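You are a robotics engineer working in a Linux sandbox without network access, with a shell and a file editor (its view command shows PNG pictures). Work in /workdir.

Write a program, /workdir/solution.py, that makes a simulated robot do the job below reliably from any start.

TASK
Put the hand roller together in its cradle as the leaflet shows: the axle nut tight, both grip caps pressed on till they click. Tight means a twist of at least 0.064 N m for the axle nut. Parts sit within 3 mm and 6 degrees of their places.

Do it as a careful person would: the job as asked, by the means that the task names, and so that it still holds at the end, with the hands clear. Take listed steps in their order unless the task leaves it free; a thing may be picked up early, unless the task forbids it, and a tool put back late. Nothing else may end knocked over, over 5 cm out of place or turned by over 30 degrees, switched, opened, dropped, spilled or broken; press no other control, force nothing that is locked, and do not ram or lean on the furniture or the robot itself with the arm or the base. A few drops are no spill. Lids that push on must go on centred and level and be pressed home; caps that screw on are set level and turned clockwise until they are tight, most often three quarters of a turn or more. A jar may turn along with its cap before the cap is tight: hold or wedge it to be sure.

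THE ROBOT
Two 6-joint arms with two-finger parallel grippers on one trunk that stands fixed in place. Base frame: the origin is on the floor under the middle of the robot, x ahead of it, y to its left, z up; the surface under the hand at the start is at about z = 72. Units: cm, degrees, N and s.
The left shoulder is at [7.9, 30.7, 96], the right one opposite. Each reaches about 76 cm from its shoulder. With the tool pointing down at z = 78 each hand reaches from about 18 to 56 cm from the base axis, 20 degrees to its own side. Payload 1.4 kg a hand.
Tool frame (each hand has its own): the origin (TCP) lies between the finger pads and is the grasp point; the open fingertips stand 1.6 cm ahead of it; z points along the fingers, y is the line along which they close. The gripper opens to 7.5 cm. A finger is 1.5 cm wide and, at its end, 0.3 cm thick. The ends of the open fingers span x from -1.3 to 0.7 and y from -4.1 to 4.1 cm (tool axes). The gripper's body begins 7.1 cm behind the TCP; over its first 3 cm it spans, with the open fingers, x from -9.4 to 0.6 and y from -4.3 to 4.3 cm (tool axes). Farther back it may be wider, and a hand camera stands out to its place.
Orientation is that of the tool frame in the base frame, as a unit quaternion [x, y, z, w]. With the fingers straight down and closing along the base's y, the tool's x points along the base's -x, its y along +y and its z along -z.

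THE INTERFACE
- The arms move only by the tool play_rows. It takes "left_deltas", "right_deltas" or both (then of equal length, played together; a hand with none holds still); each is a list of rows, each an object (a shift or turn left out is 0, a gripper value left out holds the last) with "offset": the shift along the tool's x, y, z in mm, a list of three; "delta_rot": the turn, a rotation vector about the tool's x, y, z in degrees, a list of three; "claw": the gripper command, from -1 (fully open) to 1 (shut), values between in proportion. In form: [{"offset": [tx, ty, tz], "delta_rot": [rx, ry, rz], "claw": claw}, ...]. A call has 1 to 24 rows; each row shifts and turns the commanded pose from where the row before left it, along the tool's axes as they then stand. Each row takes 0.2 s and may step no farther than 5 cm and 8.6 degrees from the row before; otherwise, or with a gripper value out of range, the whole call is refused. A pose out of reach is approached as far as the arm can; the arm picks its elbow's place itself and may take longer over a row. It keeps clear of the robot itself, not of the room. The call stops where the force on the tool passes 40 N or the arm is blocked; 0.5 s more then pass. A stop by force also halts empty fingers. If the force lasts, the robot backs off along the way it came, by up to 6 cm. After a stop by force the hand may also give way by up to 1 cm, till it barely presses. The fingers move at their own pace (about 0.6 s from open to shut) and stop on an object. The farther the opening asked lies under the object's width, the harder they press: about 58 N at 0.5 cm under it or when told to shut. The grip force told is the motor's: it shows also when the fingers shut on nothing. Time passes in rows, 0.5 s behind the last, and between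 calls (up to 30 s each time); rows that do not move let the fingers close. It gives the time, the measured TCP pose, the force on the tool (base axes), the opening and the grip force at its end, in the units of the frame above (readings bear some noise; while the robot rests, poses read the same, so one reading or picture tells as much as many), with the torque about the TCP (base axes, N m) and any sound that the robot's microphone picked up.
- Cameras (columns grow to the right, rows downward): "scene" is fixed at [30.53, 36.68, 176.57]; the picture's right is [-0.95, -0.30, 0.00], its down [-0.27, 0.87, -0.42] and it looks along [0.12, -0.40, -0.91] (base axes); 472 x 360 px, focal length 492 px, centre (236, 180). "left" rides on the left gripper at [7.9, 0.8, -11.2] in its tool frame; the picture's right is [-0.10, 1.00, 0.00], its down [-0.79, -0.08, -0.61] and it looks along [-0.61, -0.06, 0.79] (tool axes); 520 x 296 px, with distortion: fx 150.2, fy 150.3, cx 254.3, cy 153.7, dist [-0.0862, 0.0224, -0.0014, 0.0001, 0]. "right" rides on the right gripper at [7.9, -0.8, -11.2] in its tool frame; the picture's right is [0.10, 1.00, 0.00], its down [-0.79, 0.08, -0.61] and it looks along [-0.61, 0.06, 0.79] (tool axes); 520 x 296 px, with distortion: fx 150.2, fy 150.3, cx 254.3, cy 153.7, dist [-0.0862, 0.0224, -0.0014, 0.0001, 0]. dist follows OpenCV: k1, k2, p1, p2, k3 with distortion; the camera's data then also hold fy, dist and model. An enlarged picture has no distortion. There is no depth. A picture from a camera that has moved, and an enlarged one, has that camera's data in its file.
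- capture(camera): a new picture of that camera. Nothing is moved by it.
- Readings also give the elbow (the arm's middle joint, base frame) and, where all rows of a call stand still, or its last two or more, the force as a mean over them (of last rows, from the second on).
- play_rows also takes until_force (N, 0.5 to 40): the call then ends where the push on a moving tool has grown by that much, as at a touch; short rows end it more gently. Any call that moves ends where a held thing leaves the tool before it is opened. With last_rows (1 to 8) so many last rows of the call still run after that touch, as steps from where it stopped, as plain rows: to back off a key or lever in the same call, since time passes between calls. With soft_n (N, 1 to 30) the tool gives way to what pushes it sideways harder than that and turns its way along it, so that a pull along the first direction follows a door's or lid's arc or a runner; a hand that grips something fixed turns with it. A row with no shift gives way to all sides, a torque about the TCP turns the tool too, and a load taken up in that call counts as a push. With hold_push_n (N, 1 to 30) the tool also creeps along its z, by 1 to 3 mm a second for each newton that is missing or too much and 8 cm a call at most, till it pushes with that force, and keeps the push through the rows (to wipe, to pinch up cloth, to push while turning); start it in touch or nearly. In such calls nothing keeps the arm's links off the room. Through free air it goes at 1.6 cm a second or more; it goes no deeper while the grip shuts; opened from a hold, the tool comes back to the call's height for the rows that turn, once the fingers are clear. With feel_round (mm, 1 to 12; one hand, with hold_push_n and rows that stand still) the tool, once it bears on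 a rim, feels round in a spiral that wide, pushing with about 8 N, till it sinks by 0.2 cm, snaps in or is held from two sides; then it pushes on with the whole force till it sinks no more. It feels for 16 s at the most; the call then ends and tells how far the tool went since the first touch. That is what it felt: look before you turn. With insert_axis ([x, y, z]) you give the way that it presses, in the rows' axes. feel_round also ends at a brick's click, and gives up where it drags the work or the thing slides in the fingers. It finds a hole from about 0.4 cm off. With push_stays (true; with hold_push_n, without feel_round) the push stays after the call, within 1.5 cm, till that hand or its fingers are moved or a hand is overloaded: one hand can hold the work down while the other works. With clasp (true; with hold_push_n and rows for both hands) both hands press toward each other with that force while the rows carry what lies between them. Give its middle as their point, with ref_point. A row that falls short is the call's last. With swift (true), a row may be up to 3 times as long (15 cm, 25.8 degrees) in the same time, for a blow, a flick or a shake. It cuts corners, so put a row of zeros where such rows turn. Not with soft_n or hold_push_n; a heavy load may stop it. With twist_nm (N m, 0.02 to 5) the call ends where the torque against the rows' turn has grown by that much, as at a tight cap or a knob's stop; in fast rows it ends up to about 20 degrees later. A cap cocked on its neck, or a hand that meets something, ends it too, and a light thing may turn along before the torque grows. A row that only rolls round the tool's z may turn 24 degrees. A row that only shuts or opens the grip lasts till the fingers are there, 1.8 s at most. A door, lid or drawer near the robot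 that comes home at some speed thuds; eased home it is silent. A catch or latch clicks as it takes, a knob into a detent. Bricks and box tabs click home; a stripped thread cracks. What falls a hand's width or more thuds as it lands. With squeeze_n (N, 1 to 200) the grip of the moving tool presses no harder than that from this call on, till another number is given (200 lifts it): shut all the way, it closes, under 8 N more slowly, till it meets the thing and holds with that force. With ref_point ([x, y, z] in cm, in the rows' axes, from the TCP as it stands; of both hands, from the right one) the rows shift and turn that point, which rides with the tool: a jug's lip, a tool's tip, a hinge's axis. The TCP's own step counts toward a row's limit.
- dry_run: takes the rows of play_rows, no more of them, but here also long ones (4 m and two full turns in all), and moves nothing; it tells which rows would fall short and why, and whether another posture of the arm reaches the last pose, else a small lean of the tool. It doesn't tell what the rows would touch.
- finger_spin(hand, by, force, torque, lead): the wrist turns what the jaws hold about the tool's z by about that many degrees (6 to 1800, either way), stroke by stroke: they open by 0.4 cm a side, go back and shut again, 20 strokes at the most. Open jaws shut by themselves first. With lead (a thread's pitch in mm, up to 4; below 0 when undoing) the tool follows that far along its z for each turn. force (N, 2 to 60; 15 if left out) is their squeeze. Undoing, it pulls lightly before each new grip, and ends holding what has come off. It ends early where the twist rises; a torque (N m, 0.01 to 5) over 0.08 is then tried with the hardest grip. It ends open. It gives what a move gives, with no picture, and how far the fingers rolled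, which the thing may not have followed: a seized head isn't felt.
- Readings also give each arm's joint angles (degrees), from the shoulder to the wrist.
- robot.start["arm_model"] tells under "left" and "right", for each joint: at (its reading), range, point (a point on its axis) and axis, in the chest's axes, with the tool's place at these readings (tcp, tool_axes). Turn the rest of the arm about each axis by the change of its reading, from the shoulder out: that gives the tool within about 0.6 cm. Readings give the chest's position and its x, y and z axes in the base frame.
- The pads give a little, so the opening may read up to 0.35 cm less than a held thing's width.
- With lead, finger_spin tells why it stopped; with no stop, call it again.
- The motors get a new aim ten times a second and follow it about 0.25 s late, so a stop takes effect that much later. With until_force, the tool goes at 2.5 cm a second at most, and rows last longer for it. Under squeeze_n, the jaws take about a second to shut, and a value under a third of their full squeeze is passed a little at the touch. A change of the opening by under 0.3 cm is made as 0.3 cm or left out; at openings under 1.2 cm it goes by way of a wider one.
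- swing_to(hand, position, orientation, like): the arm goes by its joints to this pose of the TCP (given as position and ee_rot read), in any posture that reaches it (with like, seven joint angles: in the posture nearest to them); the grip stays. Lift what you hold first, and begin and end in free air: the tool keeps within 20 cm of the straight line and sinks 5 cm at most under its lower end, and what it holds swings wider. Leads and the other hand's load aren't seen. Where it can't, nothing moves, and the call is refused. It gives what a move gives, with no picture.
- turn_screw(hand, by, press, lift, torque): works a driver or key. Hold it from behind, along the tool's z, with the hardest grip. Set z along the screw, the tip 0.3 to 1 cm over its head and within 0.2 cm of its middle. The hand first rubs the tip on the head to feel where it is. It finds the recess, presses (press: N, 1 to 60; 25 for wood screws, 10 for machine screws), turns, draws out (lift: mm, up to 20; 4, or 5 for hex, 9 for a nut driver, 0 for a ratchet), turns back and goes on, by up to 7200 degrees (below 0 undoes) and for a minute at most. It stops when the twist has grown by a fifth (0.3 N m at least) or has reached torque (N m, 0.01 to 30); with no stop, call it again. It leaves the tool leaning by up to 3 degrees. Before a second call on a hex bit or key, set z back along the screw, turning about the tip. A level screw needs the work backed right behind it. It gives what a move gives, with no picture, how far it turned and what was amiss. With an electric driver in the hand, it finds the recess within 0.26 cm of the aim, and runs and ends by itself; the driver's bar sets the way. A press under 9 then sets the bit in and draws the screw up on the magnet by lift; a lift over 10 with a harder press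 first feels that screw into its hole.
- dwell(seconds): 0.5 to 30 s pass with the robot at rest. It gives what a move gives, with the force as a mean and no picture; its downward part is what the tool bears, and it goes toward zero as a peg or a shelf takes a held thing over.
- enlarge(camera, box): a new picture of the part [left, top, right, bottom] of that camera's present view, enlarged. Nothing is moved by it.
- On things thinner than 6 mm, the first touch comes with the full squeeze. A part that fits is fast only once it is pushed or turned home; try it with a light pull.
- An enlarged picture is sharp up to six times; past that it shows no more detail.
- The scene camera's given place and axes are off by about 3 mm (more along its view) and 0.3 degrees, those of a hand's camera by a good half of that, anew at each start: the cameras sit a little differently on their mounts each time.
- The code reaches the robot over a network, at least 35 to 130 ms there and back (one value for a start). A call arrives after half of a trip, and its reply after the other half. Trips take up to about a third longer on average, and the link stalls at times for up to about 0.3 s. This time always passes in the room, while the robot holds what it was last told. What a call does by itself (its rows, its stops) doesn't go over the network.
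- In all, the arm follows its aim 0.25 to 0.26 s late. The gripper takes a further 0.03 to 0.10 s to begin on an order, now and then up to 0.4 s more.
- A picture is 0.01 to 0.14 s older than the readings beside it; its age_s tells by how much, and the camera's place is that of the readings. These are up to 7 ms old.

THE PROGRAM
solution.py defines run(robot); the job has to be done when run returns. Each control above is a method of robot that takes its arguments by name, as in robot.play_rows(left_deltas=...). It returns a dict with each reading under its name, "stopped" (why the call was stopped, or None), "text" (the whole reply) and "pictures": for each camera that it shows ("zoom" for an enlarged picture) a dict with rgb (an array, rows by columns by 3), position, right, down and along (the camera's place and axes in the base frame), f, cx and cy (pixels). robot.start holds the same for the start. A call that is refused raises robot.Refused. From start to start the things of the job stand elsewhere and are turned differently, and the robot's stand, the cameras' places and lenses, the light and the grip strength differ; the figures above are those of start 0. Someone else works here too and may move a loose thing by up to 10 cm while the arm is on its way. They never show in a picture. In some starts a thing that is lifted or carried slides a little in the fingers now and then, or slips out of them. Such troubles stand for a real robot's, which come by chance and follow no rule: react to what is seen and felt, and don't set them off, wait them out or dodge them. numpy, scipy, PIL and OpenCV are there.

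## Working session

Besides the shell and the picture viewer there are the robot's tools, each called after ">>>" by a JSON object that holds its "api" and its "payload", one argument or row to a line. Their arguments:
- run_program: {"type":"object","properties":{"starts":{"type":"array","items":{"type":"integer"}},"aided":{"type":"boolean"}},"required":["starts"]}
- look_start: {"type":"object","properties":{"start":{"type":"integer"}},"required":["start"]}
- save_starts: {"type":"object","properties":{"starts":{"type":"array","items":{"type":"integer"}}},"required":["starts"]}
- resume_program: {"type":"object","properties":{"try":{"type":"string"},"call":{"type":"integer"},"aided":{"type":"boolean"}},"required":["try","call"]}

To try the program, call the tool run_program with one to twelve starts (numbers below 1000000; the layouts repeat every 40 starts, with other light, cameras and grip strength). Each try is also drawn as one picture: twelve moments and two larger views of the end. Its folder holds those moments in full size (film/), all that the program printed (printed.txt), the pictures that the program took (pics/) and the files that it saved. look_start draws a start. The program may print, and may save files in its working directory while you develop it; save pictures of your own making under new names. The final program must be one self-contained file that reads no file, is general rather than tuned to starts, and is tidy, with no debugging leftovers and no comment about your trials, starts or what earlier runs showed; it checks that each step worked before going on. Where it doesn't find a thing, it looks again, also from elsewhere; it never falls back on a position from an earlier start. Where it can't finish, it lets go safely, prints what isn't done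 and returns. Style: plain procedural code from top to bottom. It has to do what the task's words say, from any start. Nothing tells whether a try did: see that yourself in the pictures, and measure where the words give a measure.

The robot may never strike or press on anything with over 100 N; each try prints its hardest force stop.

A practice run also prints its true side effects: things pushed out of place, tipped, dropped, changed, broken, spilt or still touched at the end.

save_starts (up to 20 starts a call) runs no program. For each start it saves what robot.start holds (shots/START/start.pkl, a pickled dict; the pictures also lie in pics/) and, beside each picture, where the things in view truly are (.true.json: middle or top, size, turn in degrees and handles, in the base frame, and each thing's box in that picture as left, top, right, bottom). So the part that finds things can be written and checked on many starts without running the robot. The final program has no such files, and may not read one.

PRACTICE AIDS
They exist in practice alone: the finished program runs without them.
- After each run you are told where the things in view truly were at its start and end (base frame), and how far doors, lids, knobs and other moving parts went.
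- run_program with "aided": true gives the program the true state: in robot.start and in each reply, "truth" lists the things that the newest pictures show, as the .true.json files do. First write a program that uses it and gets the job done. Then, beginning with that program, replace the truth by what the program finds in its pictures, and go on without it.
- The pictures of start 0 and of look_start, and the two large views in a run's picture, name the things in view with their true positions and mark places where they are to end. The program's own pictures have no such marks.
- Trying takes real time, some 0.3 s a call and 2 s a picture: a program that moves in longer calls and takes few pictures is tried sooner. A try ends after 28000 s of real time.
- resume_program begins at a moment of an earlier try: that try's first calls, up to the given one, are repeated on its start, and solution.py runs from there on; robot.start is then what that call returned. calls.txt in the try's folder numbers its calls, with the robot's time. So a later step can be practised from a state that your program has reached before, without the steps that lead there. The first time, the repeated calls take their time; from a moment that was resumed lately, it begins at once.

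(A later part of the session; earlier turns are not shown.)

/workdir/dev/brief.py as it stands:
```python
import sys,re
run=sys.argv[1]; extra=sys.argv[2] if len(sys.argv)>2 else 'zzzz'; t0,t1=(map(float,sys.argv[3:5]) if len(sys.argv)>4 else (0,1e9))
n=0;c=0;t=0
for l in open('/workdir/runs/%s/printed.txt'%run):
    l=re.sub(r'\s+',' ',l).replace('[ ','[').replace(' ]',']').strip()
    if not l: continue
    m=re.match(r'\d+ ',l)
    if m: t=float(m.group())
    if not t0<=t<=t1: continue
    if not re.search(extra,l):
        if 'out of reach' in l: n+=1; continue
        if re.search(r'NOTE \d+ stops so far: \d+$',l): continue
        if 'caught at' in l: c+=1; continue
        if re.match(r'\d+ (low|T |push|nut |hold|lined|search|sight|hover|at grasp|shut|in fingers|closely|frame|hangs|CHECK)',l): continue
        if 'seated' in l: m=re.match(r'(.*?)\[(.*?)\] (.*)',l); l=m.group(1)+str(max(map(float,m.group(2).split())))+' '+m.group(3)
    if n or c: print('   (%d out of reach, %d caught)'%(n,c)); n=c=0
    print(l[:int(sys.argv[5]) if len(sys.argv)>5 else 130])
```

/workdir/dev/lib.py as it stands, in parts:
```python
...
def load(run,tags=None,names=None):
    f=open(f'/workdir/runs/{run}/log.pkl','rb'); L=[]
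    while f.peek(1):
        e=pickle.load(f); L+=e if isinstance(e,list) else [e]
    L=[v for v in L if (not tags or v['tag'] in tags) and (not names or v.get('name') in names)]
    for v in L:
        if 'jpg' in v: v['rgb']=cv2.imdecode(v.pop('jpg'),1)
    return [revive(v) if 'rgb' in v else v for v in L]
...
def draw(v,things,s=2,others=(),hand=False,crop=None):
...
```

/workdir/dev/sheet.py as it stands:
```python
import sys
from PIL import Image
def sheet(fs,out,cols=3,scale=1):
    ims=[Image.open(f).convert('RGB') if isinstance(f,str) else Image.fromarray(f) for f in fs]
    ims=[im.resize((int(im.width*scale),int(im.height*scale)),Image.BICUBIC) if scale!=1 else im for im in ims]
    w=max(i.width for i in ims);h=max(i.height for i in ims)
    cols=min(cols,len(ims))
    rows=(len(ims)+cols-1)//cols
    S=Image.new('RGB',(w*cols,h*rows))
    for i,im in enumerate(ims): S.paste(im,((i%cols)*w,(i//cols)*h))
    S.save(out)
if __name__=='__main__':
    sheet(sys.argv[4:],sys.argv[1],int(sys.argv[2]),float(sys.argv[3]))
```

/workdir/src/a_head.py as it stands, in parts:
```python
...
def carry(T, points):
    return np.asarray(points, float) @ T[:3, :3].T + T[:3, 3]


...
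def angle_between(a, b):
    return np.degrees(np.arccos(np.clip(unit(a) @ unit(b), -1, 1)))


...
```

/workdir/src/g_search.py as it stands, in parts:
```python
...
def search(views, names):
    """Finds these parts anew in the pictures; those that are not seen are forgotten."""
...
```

View /workdir/pics/a.png

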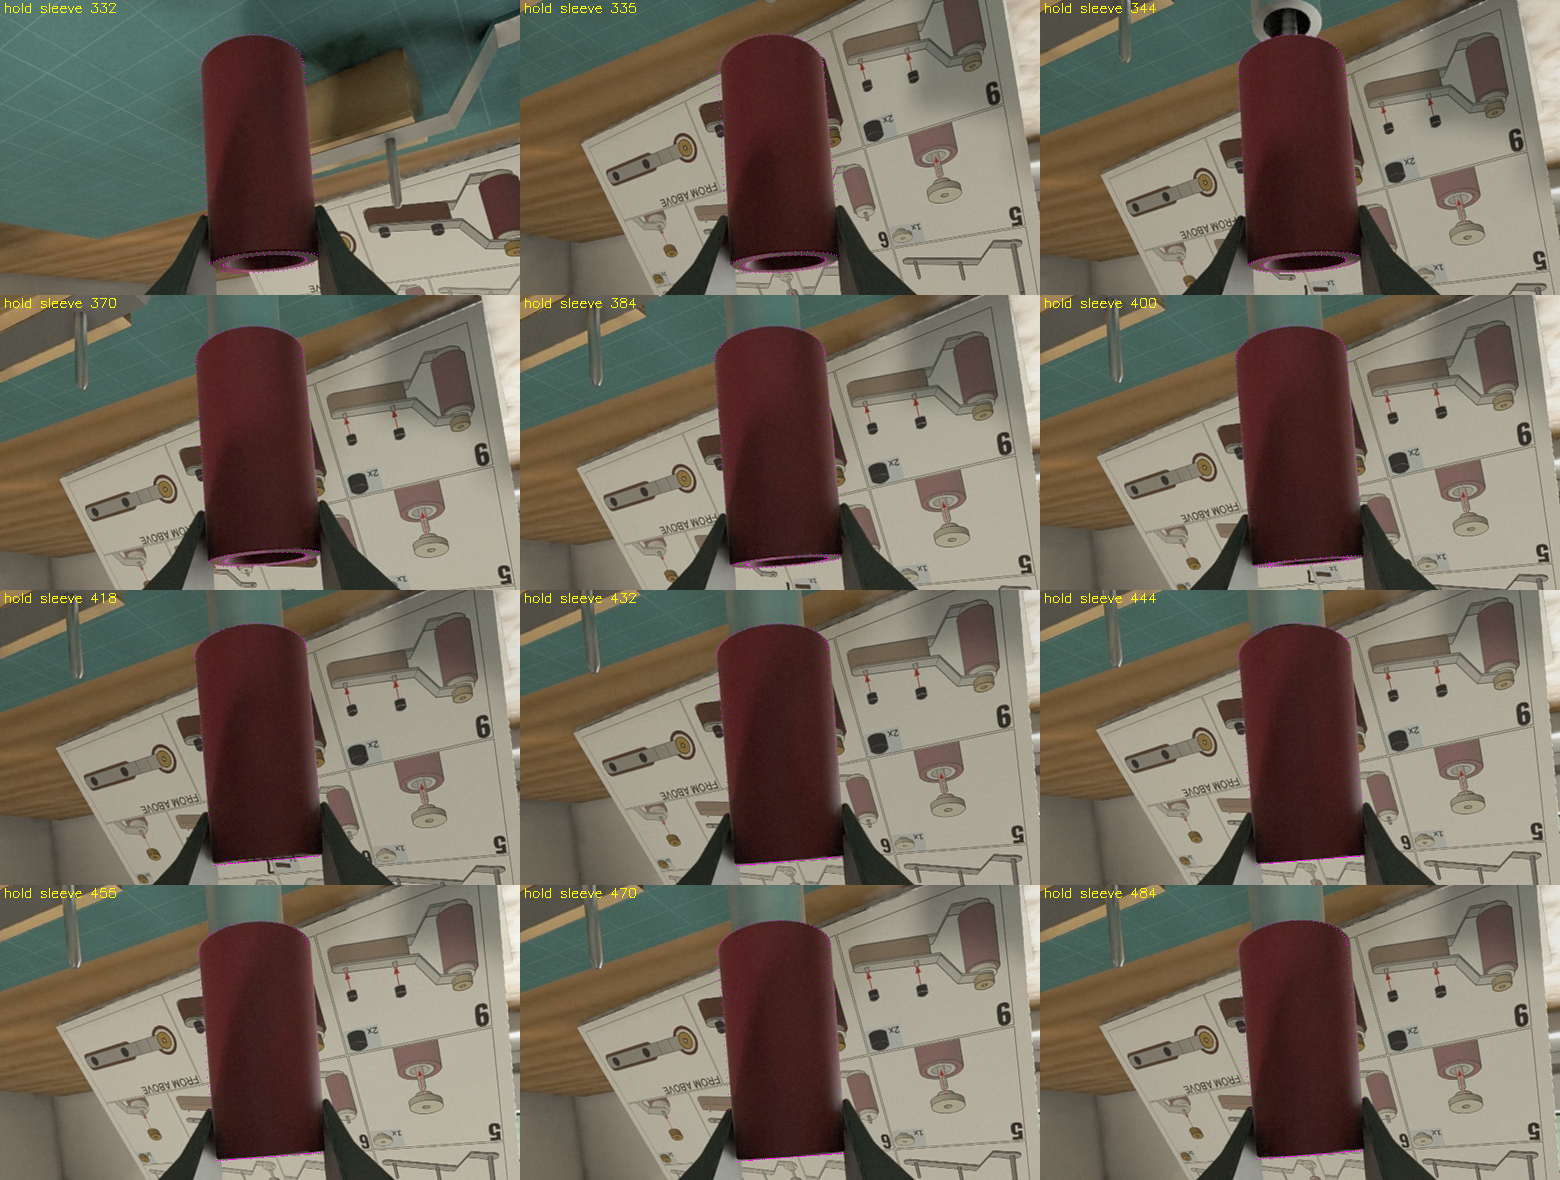

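```bash
cd /workdir; python3 dev/brief.py 034_start3 'low|lined|T rubber' 356 400 110; cat > dev/t9.py <<'EOF'
from lib import *
import re
# estimate vs truth for held parts at 'hold' pictures
NAME=dict(bush='nylon bush',core='roller core',sleeve='rubber sleeve',grip='wooden grip',arm='side arm',nut='axle nut',cap='grip cap')
for run in sys.argv[1:]:
    tr=[]
    for l in open('/workdir/runs/%s/printed.txt'%run):
        m=re.match(r'\s*(\d+)\s+T (.*?) \[(.*?)\]',l)
        if m: tr.append((float(m[1]),m[2],np.array(m[3].split(),float)))
    E={}
    for v in load(run,['hold']):
        k=v['things'][v['name']]['kind']; p=carry(v['fit'],SHAPES[k]['middle'])
        if np.linalg.norm(p[:2]-[5.5,0])>10 or abs(p[0]-5.5)>1: continue
        c=[t for t in tr if t[1]==NAME[k] and abs(t[0]-v['time'])<1.6]
        if c:
            t=min(c,key=lambda t:np.linalg.norm(t[2]-p)); E.setdefault((v['name'],round(angle_between(v['tool'][:3,2],-UP)/15)*15),[]).append(t[2]-p)
    print(run,' | '.join('%s p%d %s'%(*k,np.round(np.median(e,0)*10,1)) for k,e in E.items()))
EOF
cd dev; python3 t9.py 034_start{3,0,7,1,14,10}
```

```text
356 T rubber sleeve [5.65 6.15 11.5] -99.00 0
358 T rubber sleeve [5.55 6.15 11.5] -99.00 0
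359 T rubber sleeve [5.55 6.15 11.8] -99.00 0
362 lined up [0.04 0.05]
363 T rubber sleeve [5.75 6.15 11.8] -99.00 0
363 low 7.31 lag -0.35 [1.08 -0.41] [12.6 -4. -0.4] 3.70
363 T rubber sleeve [5.75 6.15 11.7] -99.00 1
363 low 7.13 lag 0.00 [0.77 -0.28] [2.4 -0.4 -0.8] 3.70
364 T rubber sleeve [5.75 6.15 11.5] -99.00 1
364 low 6.99 lag 0.06 [0.98 -0.26] [3. -1.2 0.2] 3.70
365 low 6.99 lag 0.26 [1.48 0.18] [2.5 -0.5 -0.2] 3.70
366 T rubber sleeve [5.85 6.05 11.5] -99.00 1
366 low 6.96 lag 0.43 [2.3 -0.4] [2.5 -0.6 0.7] 3.70
367 low 7.00 lag 0.67 [2.3 -0.4] [11.4 -4.5 -0.1] 3.70
368 low 6.91 lag 0.30 [3.21 -1.02] [1.6 0.1 0.5] 3.70
368 low 6.95 lag 0.54 [1.97 -0.58] [9.1 -2.8 -0.9] 3.70
369 T rubber sleeve [5.75 6.05 11.5] -99.00 1
369 low 6.89 lag 0.68 [2.77 -0.75] [1.6 -1.1 1.2] 3.70
370 low 6.84 lag 0.83 [3.1 -1.21] [1.5 -0.7 1.4] 3.70
   (0 out of reach, 1 caught)
371 T rubber sleeve [5.45 6.15 11.5] -99.00 2
372 T rubber sleeve [5.35 6.25 11.2] -99.00 1
374 T rubber sleeve [5.55 6.15 11.7] -99.00 0
375 T rubber sleeve [5.65 6.15 11.8] -99.00 1
375 lined up [0.06 0.02]
376 low 7.19 lag 0.00 [-0.52 -0.19] [-0.4 0.1 -3.5] 3.70
376 low 7.14 lag 0.15 [0.1 -0.4] [1.9 -0.4 1.5] 3.70
377 T rubber sleeve [5.75 6.05 11.7] -99.00 1
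377 low 7.12 lag 0.33 [0.78 -0.45] [3.9 -1.8 0.3] 3.70
378 low 7.10 lag 0.51 [1.5 0.25] [0.6 0.6 0.2] 3.70
379 low 6.87 lag 0.30 [0.7 0.39] [-12. 3.3 -1.4] 3.70
380 T rubber sleeve [5.75 6.15 11.6] -99.00 1
380 low 6.95 lag 0.58 [1.26 0.4] [-0.2 0. 0.1] 3.70
381 low 6.85 lag 0.30 [1.1 -0.01] [-7.9 2.6 -0.2] 3.70
381 T rubber sleeve [5.85 6.15 11.5] -98.00 1
381 low 6.90 lag 0.54 [2.01 -0.63] [-0.7 0.2 0.1] 3.70
382 low 6.80 lag 0.30 [3.34 -1.04] [-12. 5.5 0.6] 3.68
383 T rubber sleeve [5.95 6.05 11.5] -98.00 0
383 low 6.86 lag 0.56 [4.18 -1.04] [4.4 -3.5 3.4] 3.68
384 low 6.84 lag 0.74 [4.35 -1.62] [1.5 0.9 1.3] 3.68
   (0 out of reach, 1 caught)
389 T rubber sleeve [5.65 6.15 11.6] -97.00 1
391 T rubber sleeve [5.65 6.05 11.9] -97.00 1
392 lined up [0.06 0.06]
393 low 7.34 lag -0.32 [-0.05 -0.85] [2.5 -0.3 -0.2] 3.68
394 T rubber sleeve [5.65 6.05 11.8] -97.00 1
394 low 7.33 lag -0.13 [0.18 -0.86] [1.4 -1.4 0.5] 3.68
395 low 7.11 lag 0.00 [-0.43 -0.63] [1.7 -0.3 -0.7] 3.68
395 low 7.15 lag 0.24 [-0.73 -0.21] [-2.1 0.5 -0.5] 3.68
396 low 7.15 lag 0.44 [-0.07 -0.45] [3.7 -0.4 -0.4] 3.68
397 low 7.13 lag 0.62 [1.08 -0.68] [-1.9 -0.3 0.6] 3.68
398 low 6.99 lag 0.30 [1.54 -1.23] [2.9 -0.7 0.4] 3.68
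399 low 6.93 lag 0.44 [2.47 -1.35] [0.4 -0.2 0.] 3.68
400 low 6.90 lag 0.61 [3.3 -1.84] [0.4 -0.7 1.5] 3.68
400 low 6.86 lag 0.77 [3.86 -1.52] [-9.8 4.5 1.1] 3.68
034_start3 lower bush p45 [1.2 2.  0.5] | core p45 [0.6 1.5 0.4] | sleeve p45 [0.5 2.4 1.1] | sleeve p60 [2.1 2.6 0.1] | upper bush p45 [0.5 1.9 1.2] | grip p45 [-0.1  0.6 -1.4]
034_start0 lower bush p30 [ 1.   0.1 -0.1] | core p45 [0.3 0.3 0.1] | sleeve p45 [0.9 0.6 0.4] | upper bush p30 [ 1.3  0.8 -0.5] | grip p30 [0.2 0.4 0.8] | arm p45 [ 0.4 -0.4  0. ] | nut p45 [-0.3  0.   0.8] | near cap p45 [ 2.2  1.  -0.8] | near cap p30 [1.8 1.  0.6] | far cap p30 [ 1.2 -0.1 -0.1]
034_start7 lower bush p30 [3.  0.4 0.7] | core p30 [3.6 0.7 0.2] | sleeve p30 [ 4.4  0.1 -0.2] | upper bush p30 [3.6 0.7 0.1] | grip p45 [3.2 0.1 0. ] | arm p45 [ 3.1 -0.7 -0.2] | nut p45 [2.4 0.9 0.6] | near cap p45 [ 4.2 -0.2 -0. ] | far cap p30 [3.7 0.4 0.5]
034_start1 lower bush p15 [-0.8 -1.4  0.1] | core p30 [ 0.1 -1.5  0.3] | sleeve p30 [-0.  -1.6  0.3] | upper bush p15 [-0.8 -1.9  0.1] | grip p45 [-0.7 -1.9  0.6] | arm p30 [-0.4 -2.5 -0.3] | nut p45 [-1.3 -2.5  0.2] | near cap p15 [ 0.3 -1.3 -0.6] | far cap p30 [-0.4 -1.3  0.7]
034_start14 lower bush p15 [-1.8  1.9 -0.5] | lower bush p0 [-1.5  1.7 -0.2] | core p15 [-2.1  2.2 -0.5] | sleeve p15 [-3.   1.5 -2.1] | upper bush p15 [-1.3  2.3  0.2] | grip p15 [-1.7  2.2  0.5] | arm p30 [-1.5  1.6  0.1] | nut p45 [-2.   1.5  0.4] | near cap p15 [-2.6  1.5 -1.5]
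034_start10 lower bush p0 [ 0.1 -1.4  0.4] | core p15 [-0.4 -1.7 -0.2] | sleeve p15 [ 0.1 -0.7 -1.7] | upper bush p0 [ 0.1 -1.3  0.1] | grip p15 [-0.1 -1.3 -0.4] | grip p0 [ 0.7 -2.4  0.3] | arm p0 [ 0.4 -1.5 -0.2] | nut p30 [-0.1 -2.6  1.2] | near cap p0 [ 0.4 -1.4 -0.2] | far cap p0 [-0.2 -1.6  0. ]
```

```bash
cd /workdir; python3 dev/brief.py 034_start14 'search|closely|hover|in fingers|T grip cap' 0 9999 110 | grep -i "cap" | grep -v Trying | head -12; cd dev; cat > t10.py <<'EOF'
from lib import *
ims=[]
for run in sys.argv[1:]:
  for n in ('near cap','far cap'):
    for v in load(run,['closely'],[n])[:2]:
        a=draw(v,[('cap',v['fit'])],s=1,crop=(260,260)); ims.append(a)
sheet(ims,'/workdir/pics/a.png',6)
EOF
python3 t10.py 034_start14 034_start1 034_start0 034_start7
```

```text
0 T grip cap [23.9 -26.9 0.] -116.00 180
0 T grip cap [43.8 -5.5 0.6] -64.00 0
65 search near cap 0.90 [-18.65 -24.92 -0.41] tilt 2.7 yaw -1.5
65 search far cap 0.88 [1.27 -3.53 0.02] tilt 1.3 yaw 0.8
1167 closely near cap 0.81 [-18.67 -24.92 -0.4] tilt 1.6 yaw -2.1 -> [-18.67 -24.92 -0.4] tilt 1.6 yaw -2.1
1167 PLAN near cap True right -0.83 [-0.1 -0.12 -0.99] [-0.02 0.13 -0.99] [5.45 -1.81 6.04]
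1180 hover near cap 0.81 [-0.07 0.03 0.07 -0. -0.08 0.]
1186 T grip cap [-18.89 -24.71 0.] -116.00 179
1187 T grip cap [-18.99 -24.71 2.7] -116.00 179
1193 T grip cap [5.31 -1.71 9.6] 106.00 179
1194 T grip cap [5.31 -1.71 9.4] 106.00 179
1195 T grip cap [5.41 -1.61 9.] 106.00 179
```

View /workdir/pics/a.png

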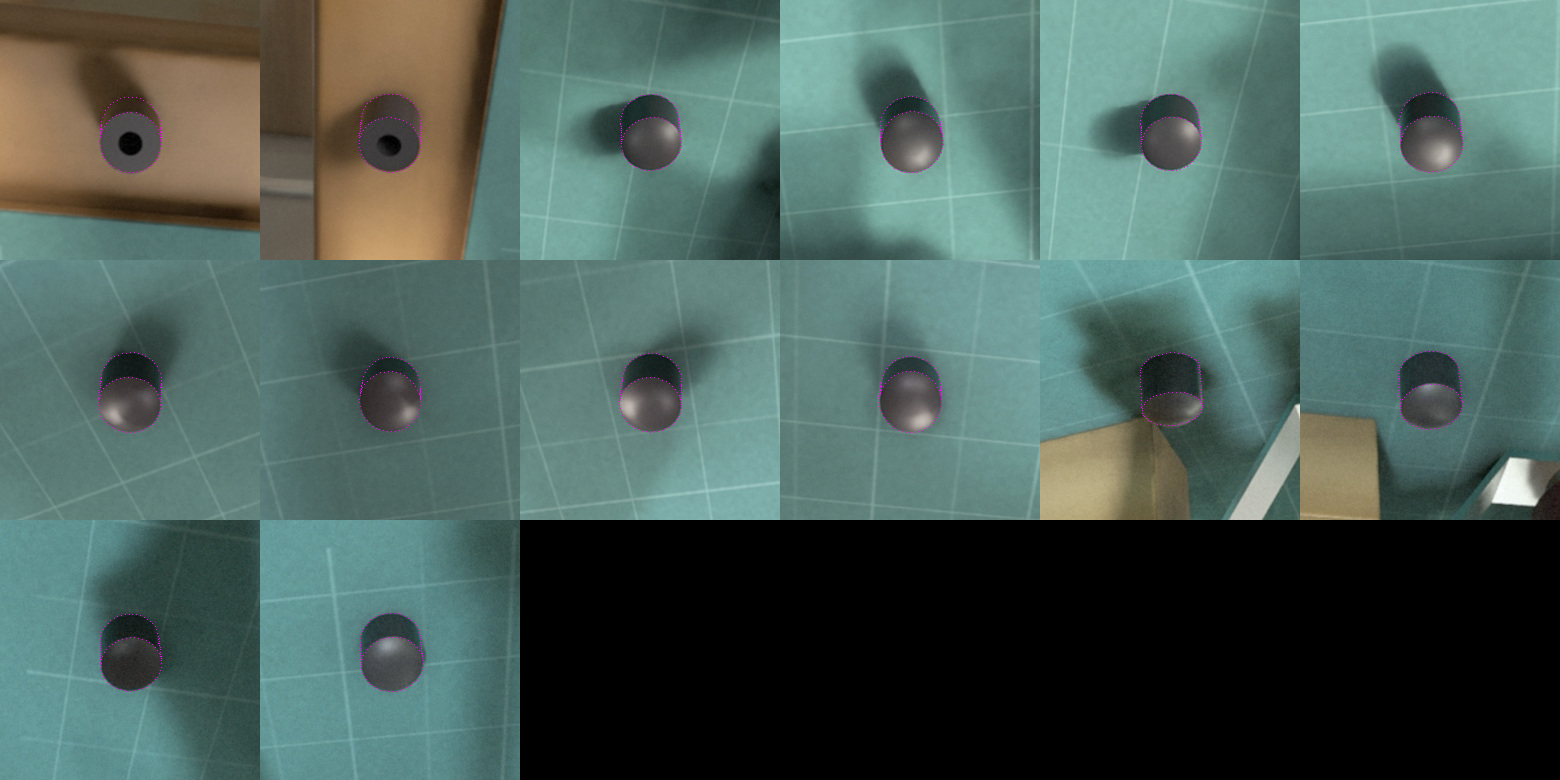

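```bash
cd /workdir; cat > dev/nuts.py <<'EOF'
import sys,re
for run in sys.argv[1:]:
    tot=0; out=[]; h=None; yaw=None; ty=0
    for l in open('/workdir/runs/%s/printed.txt'%run):
        if ' NUT ' in l: out.append('['+' '.join(l.split()[2:])+']')
        m=re.search(r'nut grip \[(.*?)\] (\S+)',l)
        if m: w=float(m[2])
        m=re.search(r'nut turn (\d+) (None|.*?: (the \w+))',l)
        if m:
            tot+=int(m[1])
            if w<1.7: out.append('MISS')
            if m[2]!='None': out.append('%s@%.2f(%s)'%(m[3][4:],tot/360,m[1]))
    print(run,'total %.2f'%(tot/360),' '.join(out))
EOF
python3 dev/nuts.py 034_start{10,1,0,14,7}; python3 dev/brief.py 034_start7 'nut |T axle' 930 1040 120 | sed 's/stopped in row//; s/(left hand)://; s/; the commanded pose is now the measured one//' | grep -v NOTE
```

```text
034_start10 total 6.38 [left 7.50 50 -90 0.61] torque@6.17(120) torque@6.38(75)
034_start1 total 6.40 [left 7.50 60 -80 0.65] torque@6.25(10) held@6.38(45) torque@6.39(5) torque@6.40(5)
034_start0 total 10.60 [left 37.50 35 -80 0.63] torque@6.21(50) held@6.51(110) held@6.82(110) held@7.78(115) [left 37.50 35 -80 0.02] held@8.24(50) held@8.79(85) held@9.08(105) held@9.85(45) [left 30.00 30 -70 0.01] held@9.96(40) held@10.08(45) torque@10.22(50) held@10.44(80) torque@10.44(0) torque@10.60(55)
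034_start14 total 6.22 [left 7.50 40 -100 0.61] torque@6.22(0) torque@6.22(0)
034_start7 total 6.04 [left 22.50 55 -80 0.68] torque@5.93(110) torque@6.04(40)
936 T axle nut [5.82 5.9 9.8] -147.00 0
936 nut grip [0.1 0.17] 1.99 [-0.03, 0.04, -0.02]
946 T axle nut [5.82 5.9 9.7] 98.00 0
947 T axle nut [5.82 5.9 9.7] 77.00 0
947 nut turn 135 None 1.99 [0.2, -0.17, 0.12] [-17.9 2.1 0.2] [0.01 -0.09 -0.31]
949 T axle nut [5.72 5.9 9.7] 77.00 0
961 nut grip [0.04 0.11] 1.97 [0.01, 0.05, -0.02]
968 T axle nut [5.92 5.9 9.7] -37.00 1
970 T axle nut [5.92 5.9 9.7] -57.00 0
970 nut turn 135 None 1.97 [0.03, -0.04, 0.06] [-4.1 0.7 0.6] [0.12 -0.16 0.09]
972 T axle nut [5.82 5.9 9.7] -57.00 0
983 T axle nut [5.72 5.9 9.7] -57.00 0
983 nut grip [0.06 0.21] 1.99 [-0.08, -0.05, -0.01]
992 T axle nut [5.72 5.9 9.6] -172.00 0
994 T axle nut [5.82 5.9 9.6] 168.00 0
994 nut turn 135 None 1.99 [0.15, -0.11, 0.13] [2.3 -1.4 -0.5] [-0.01 -0.05 -0.27]
996 T axle nut [5.72 5.9 9.6] 168.00 0
1008 nut grip [0.1 0.24] 1.98 [-0.04, -0.05, -0.06]
1019 T axle nut [5.72 5.9 9.6] 56.00 0
1019 nut turn 110  24  the torque grew by the amount asked; the commanded pose is now the meas
1020 T axle nut [5.82 5.9 9.6] 56.00 0
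1030 nut grip [0.18 0.22] 2.11 [-0.01, 0.0, -0.03]
1034 T axle nut [5.72 5.9 9.6] 40.00 0
1034 nut turn 40  11  the torque grew by the amount asked; the commanded pose is now the measu
```

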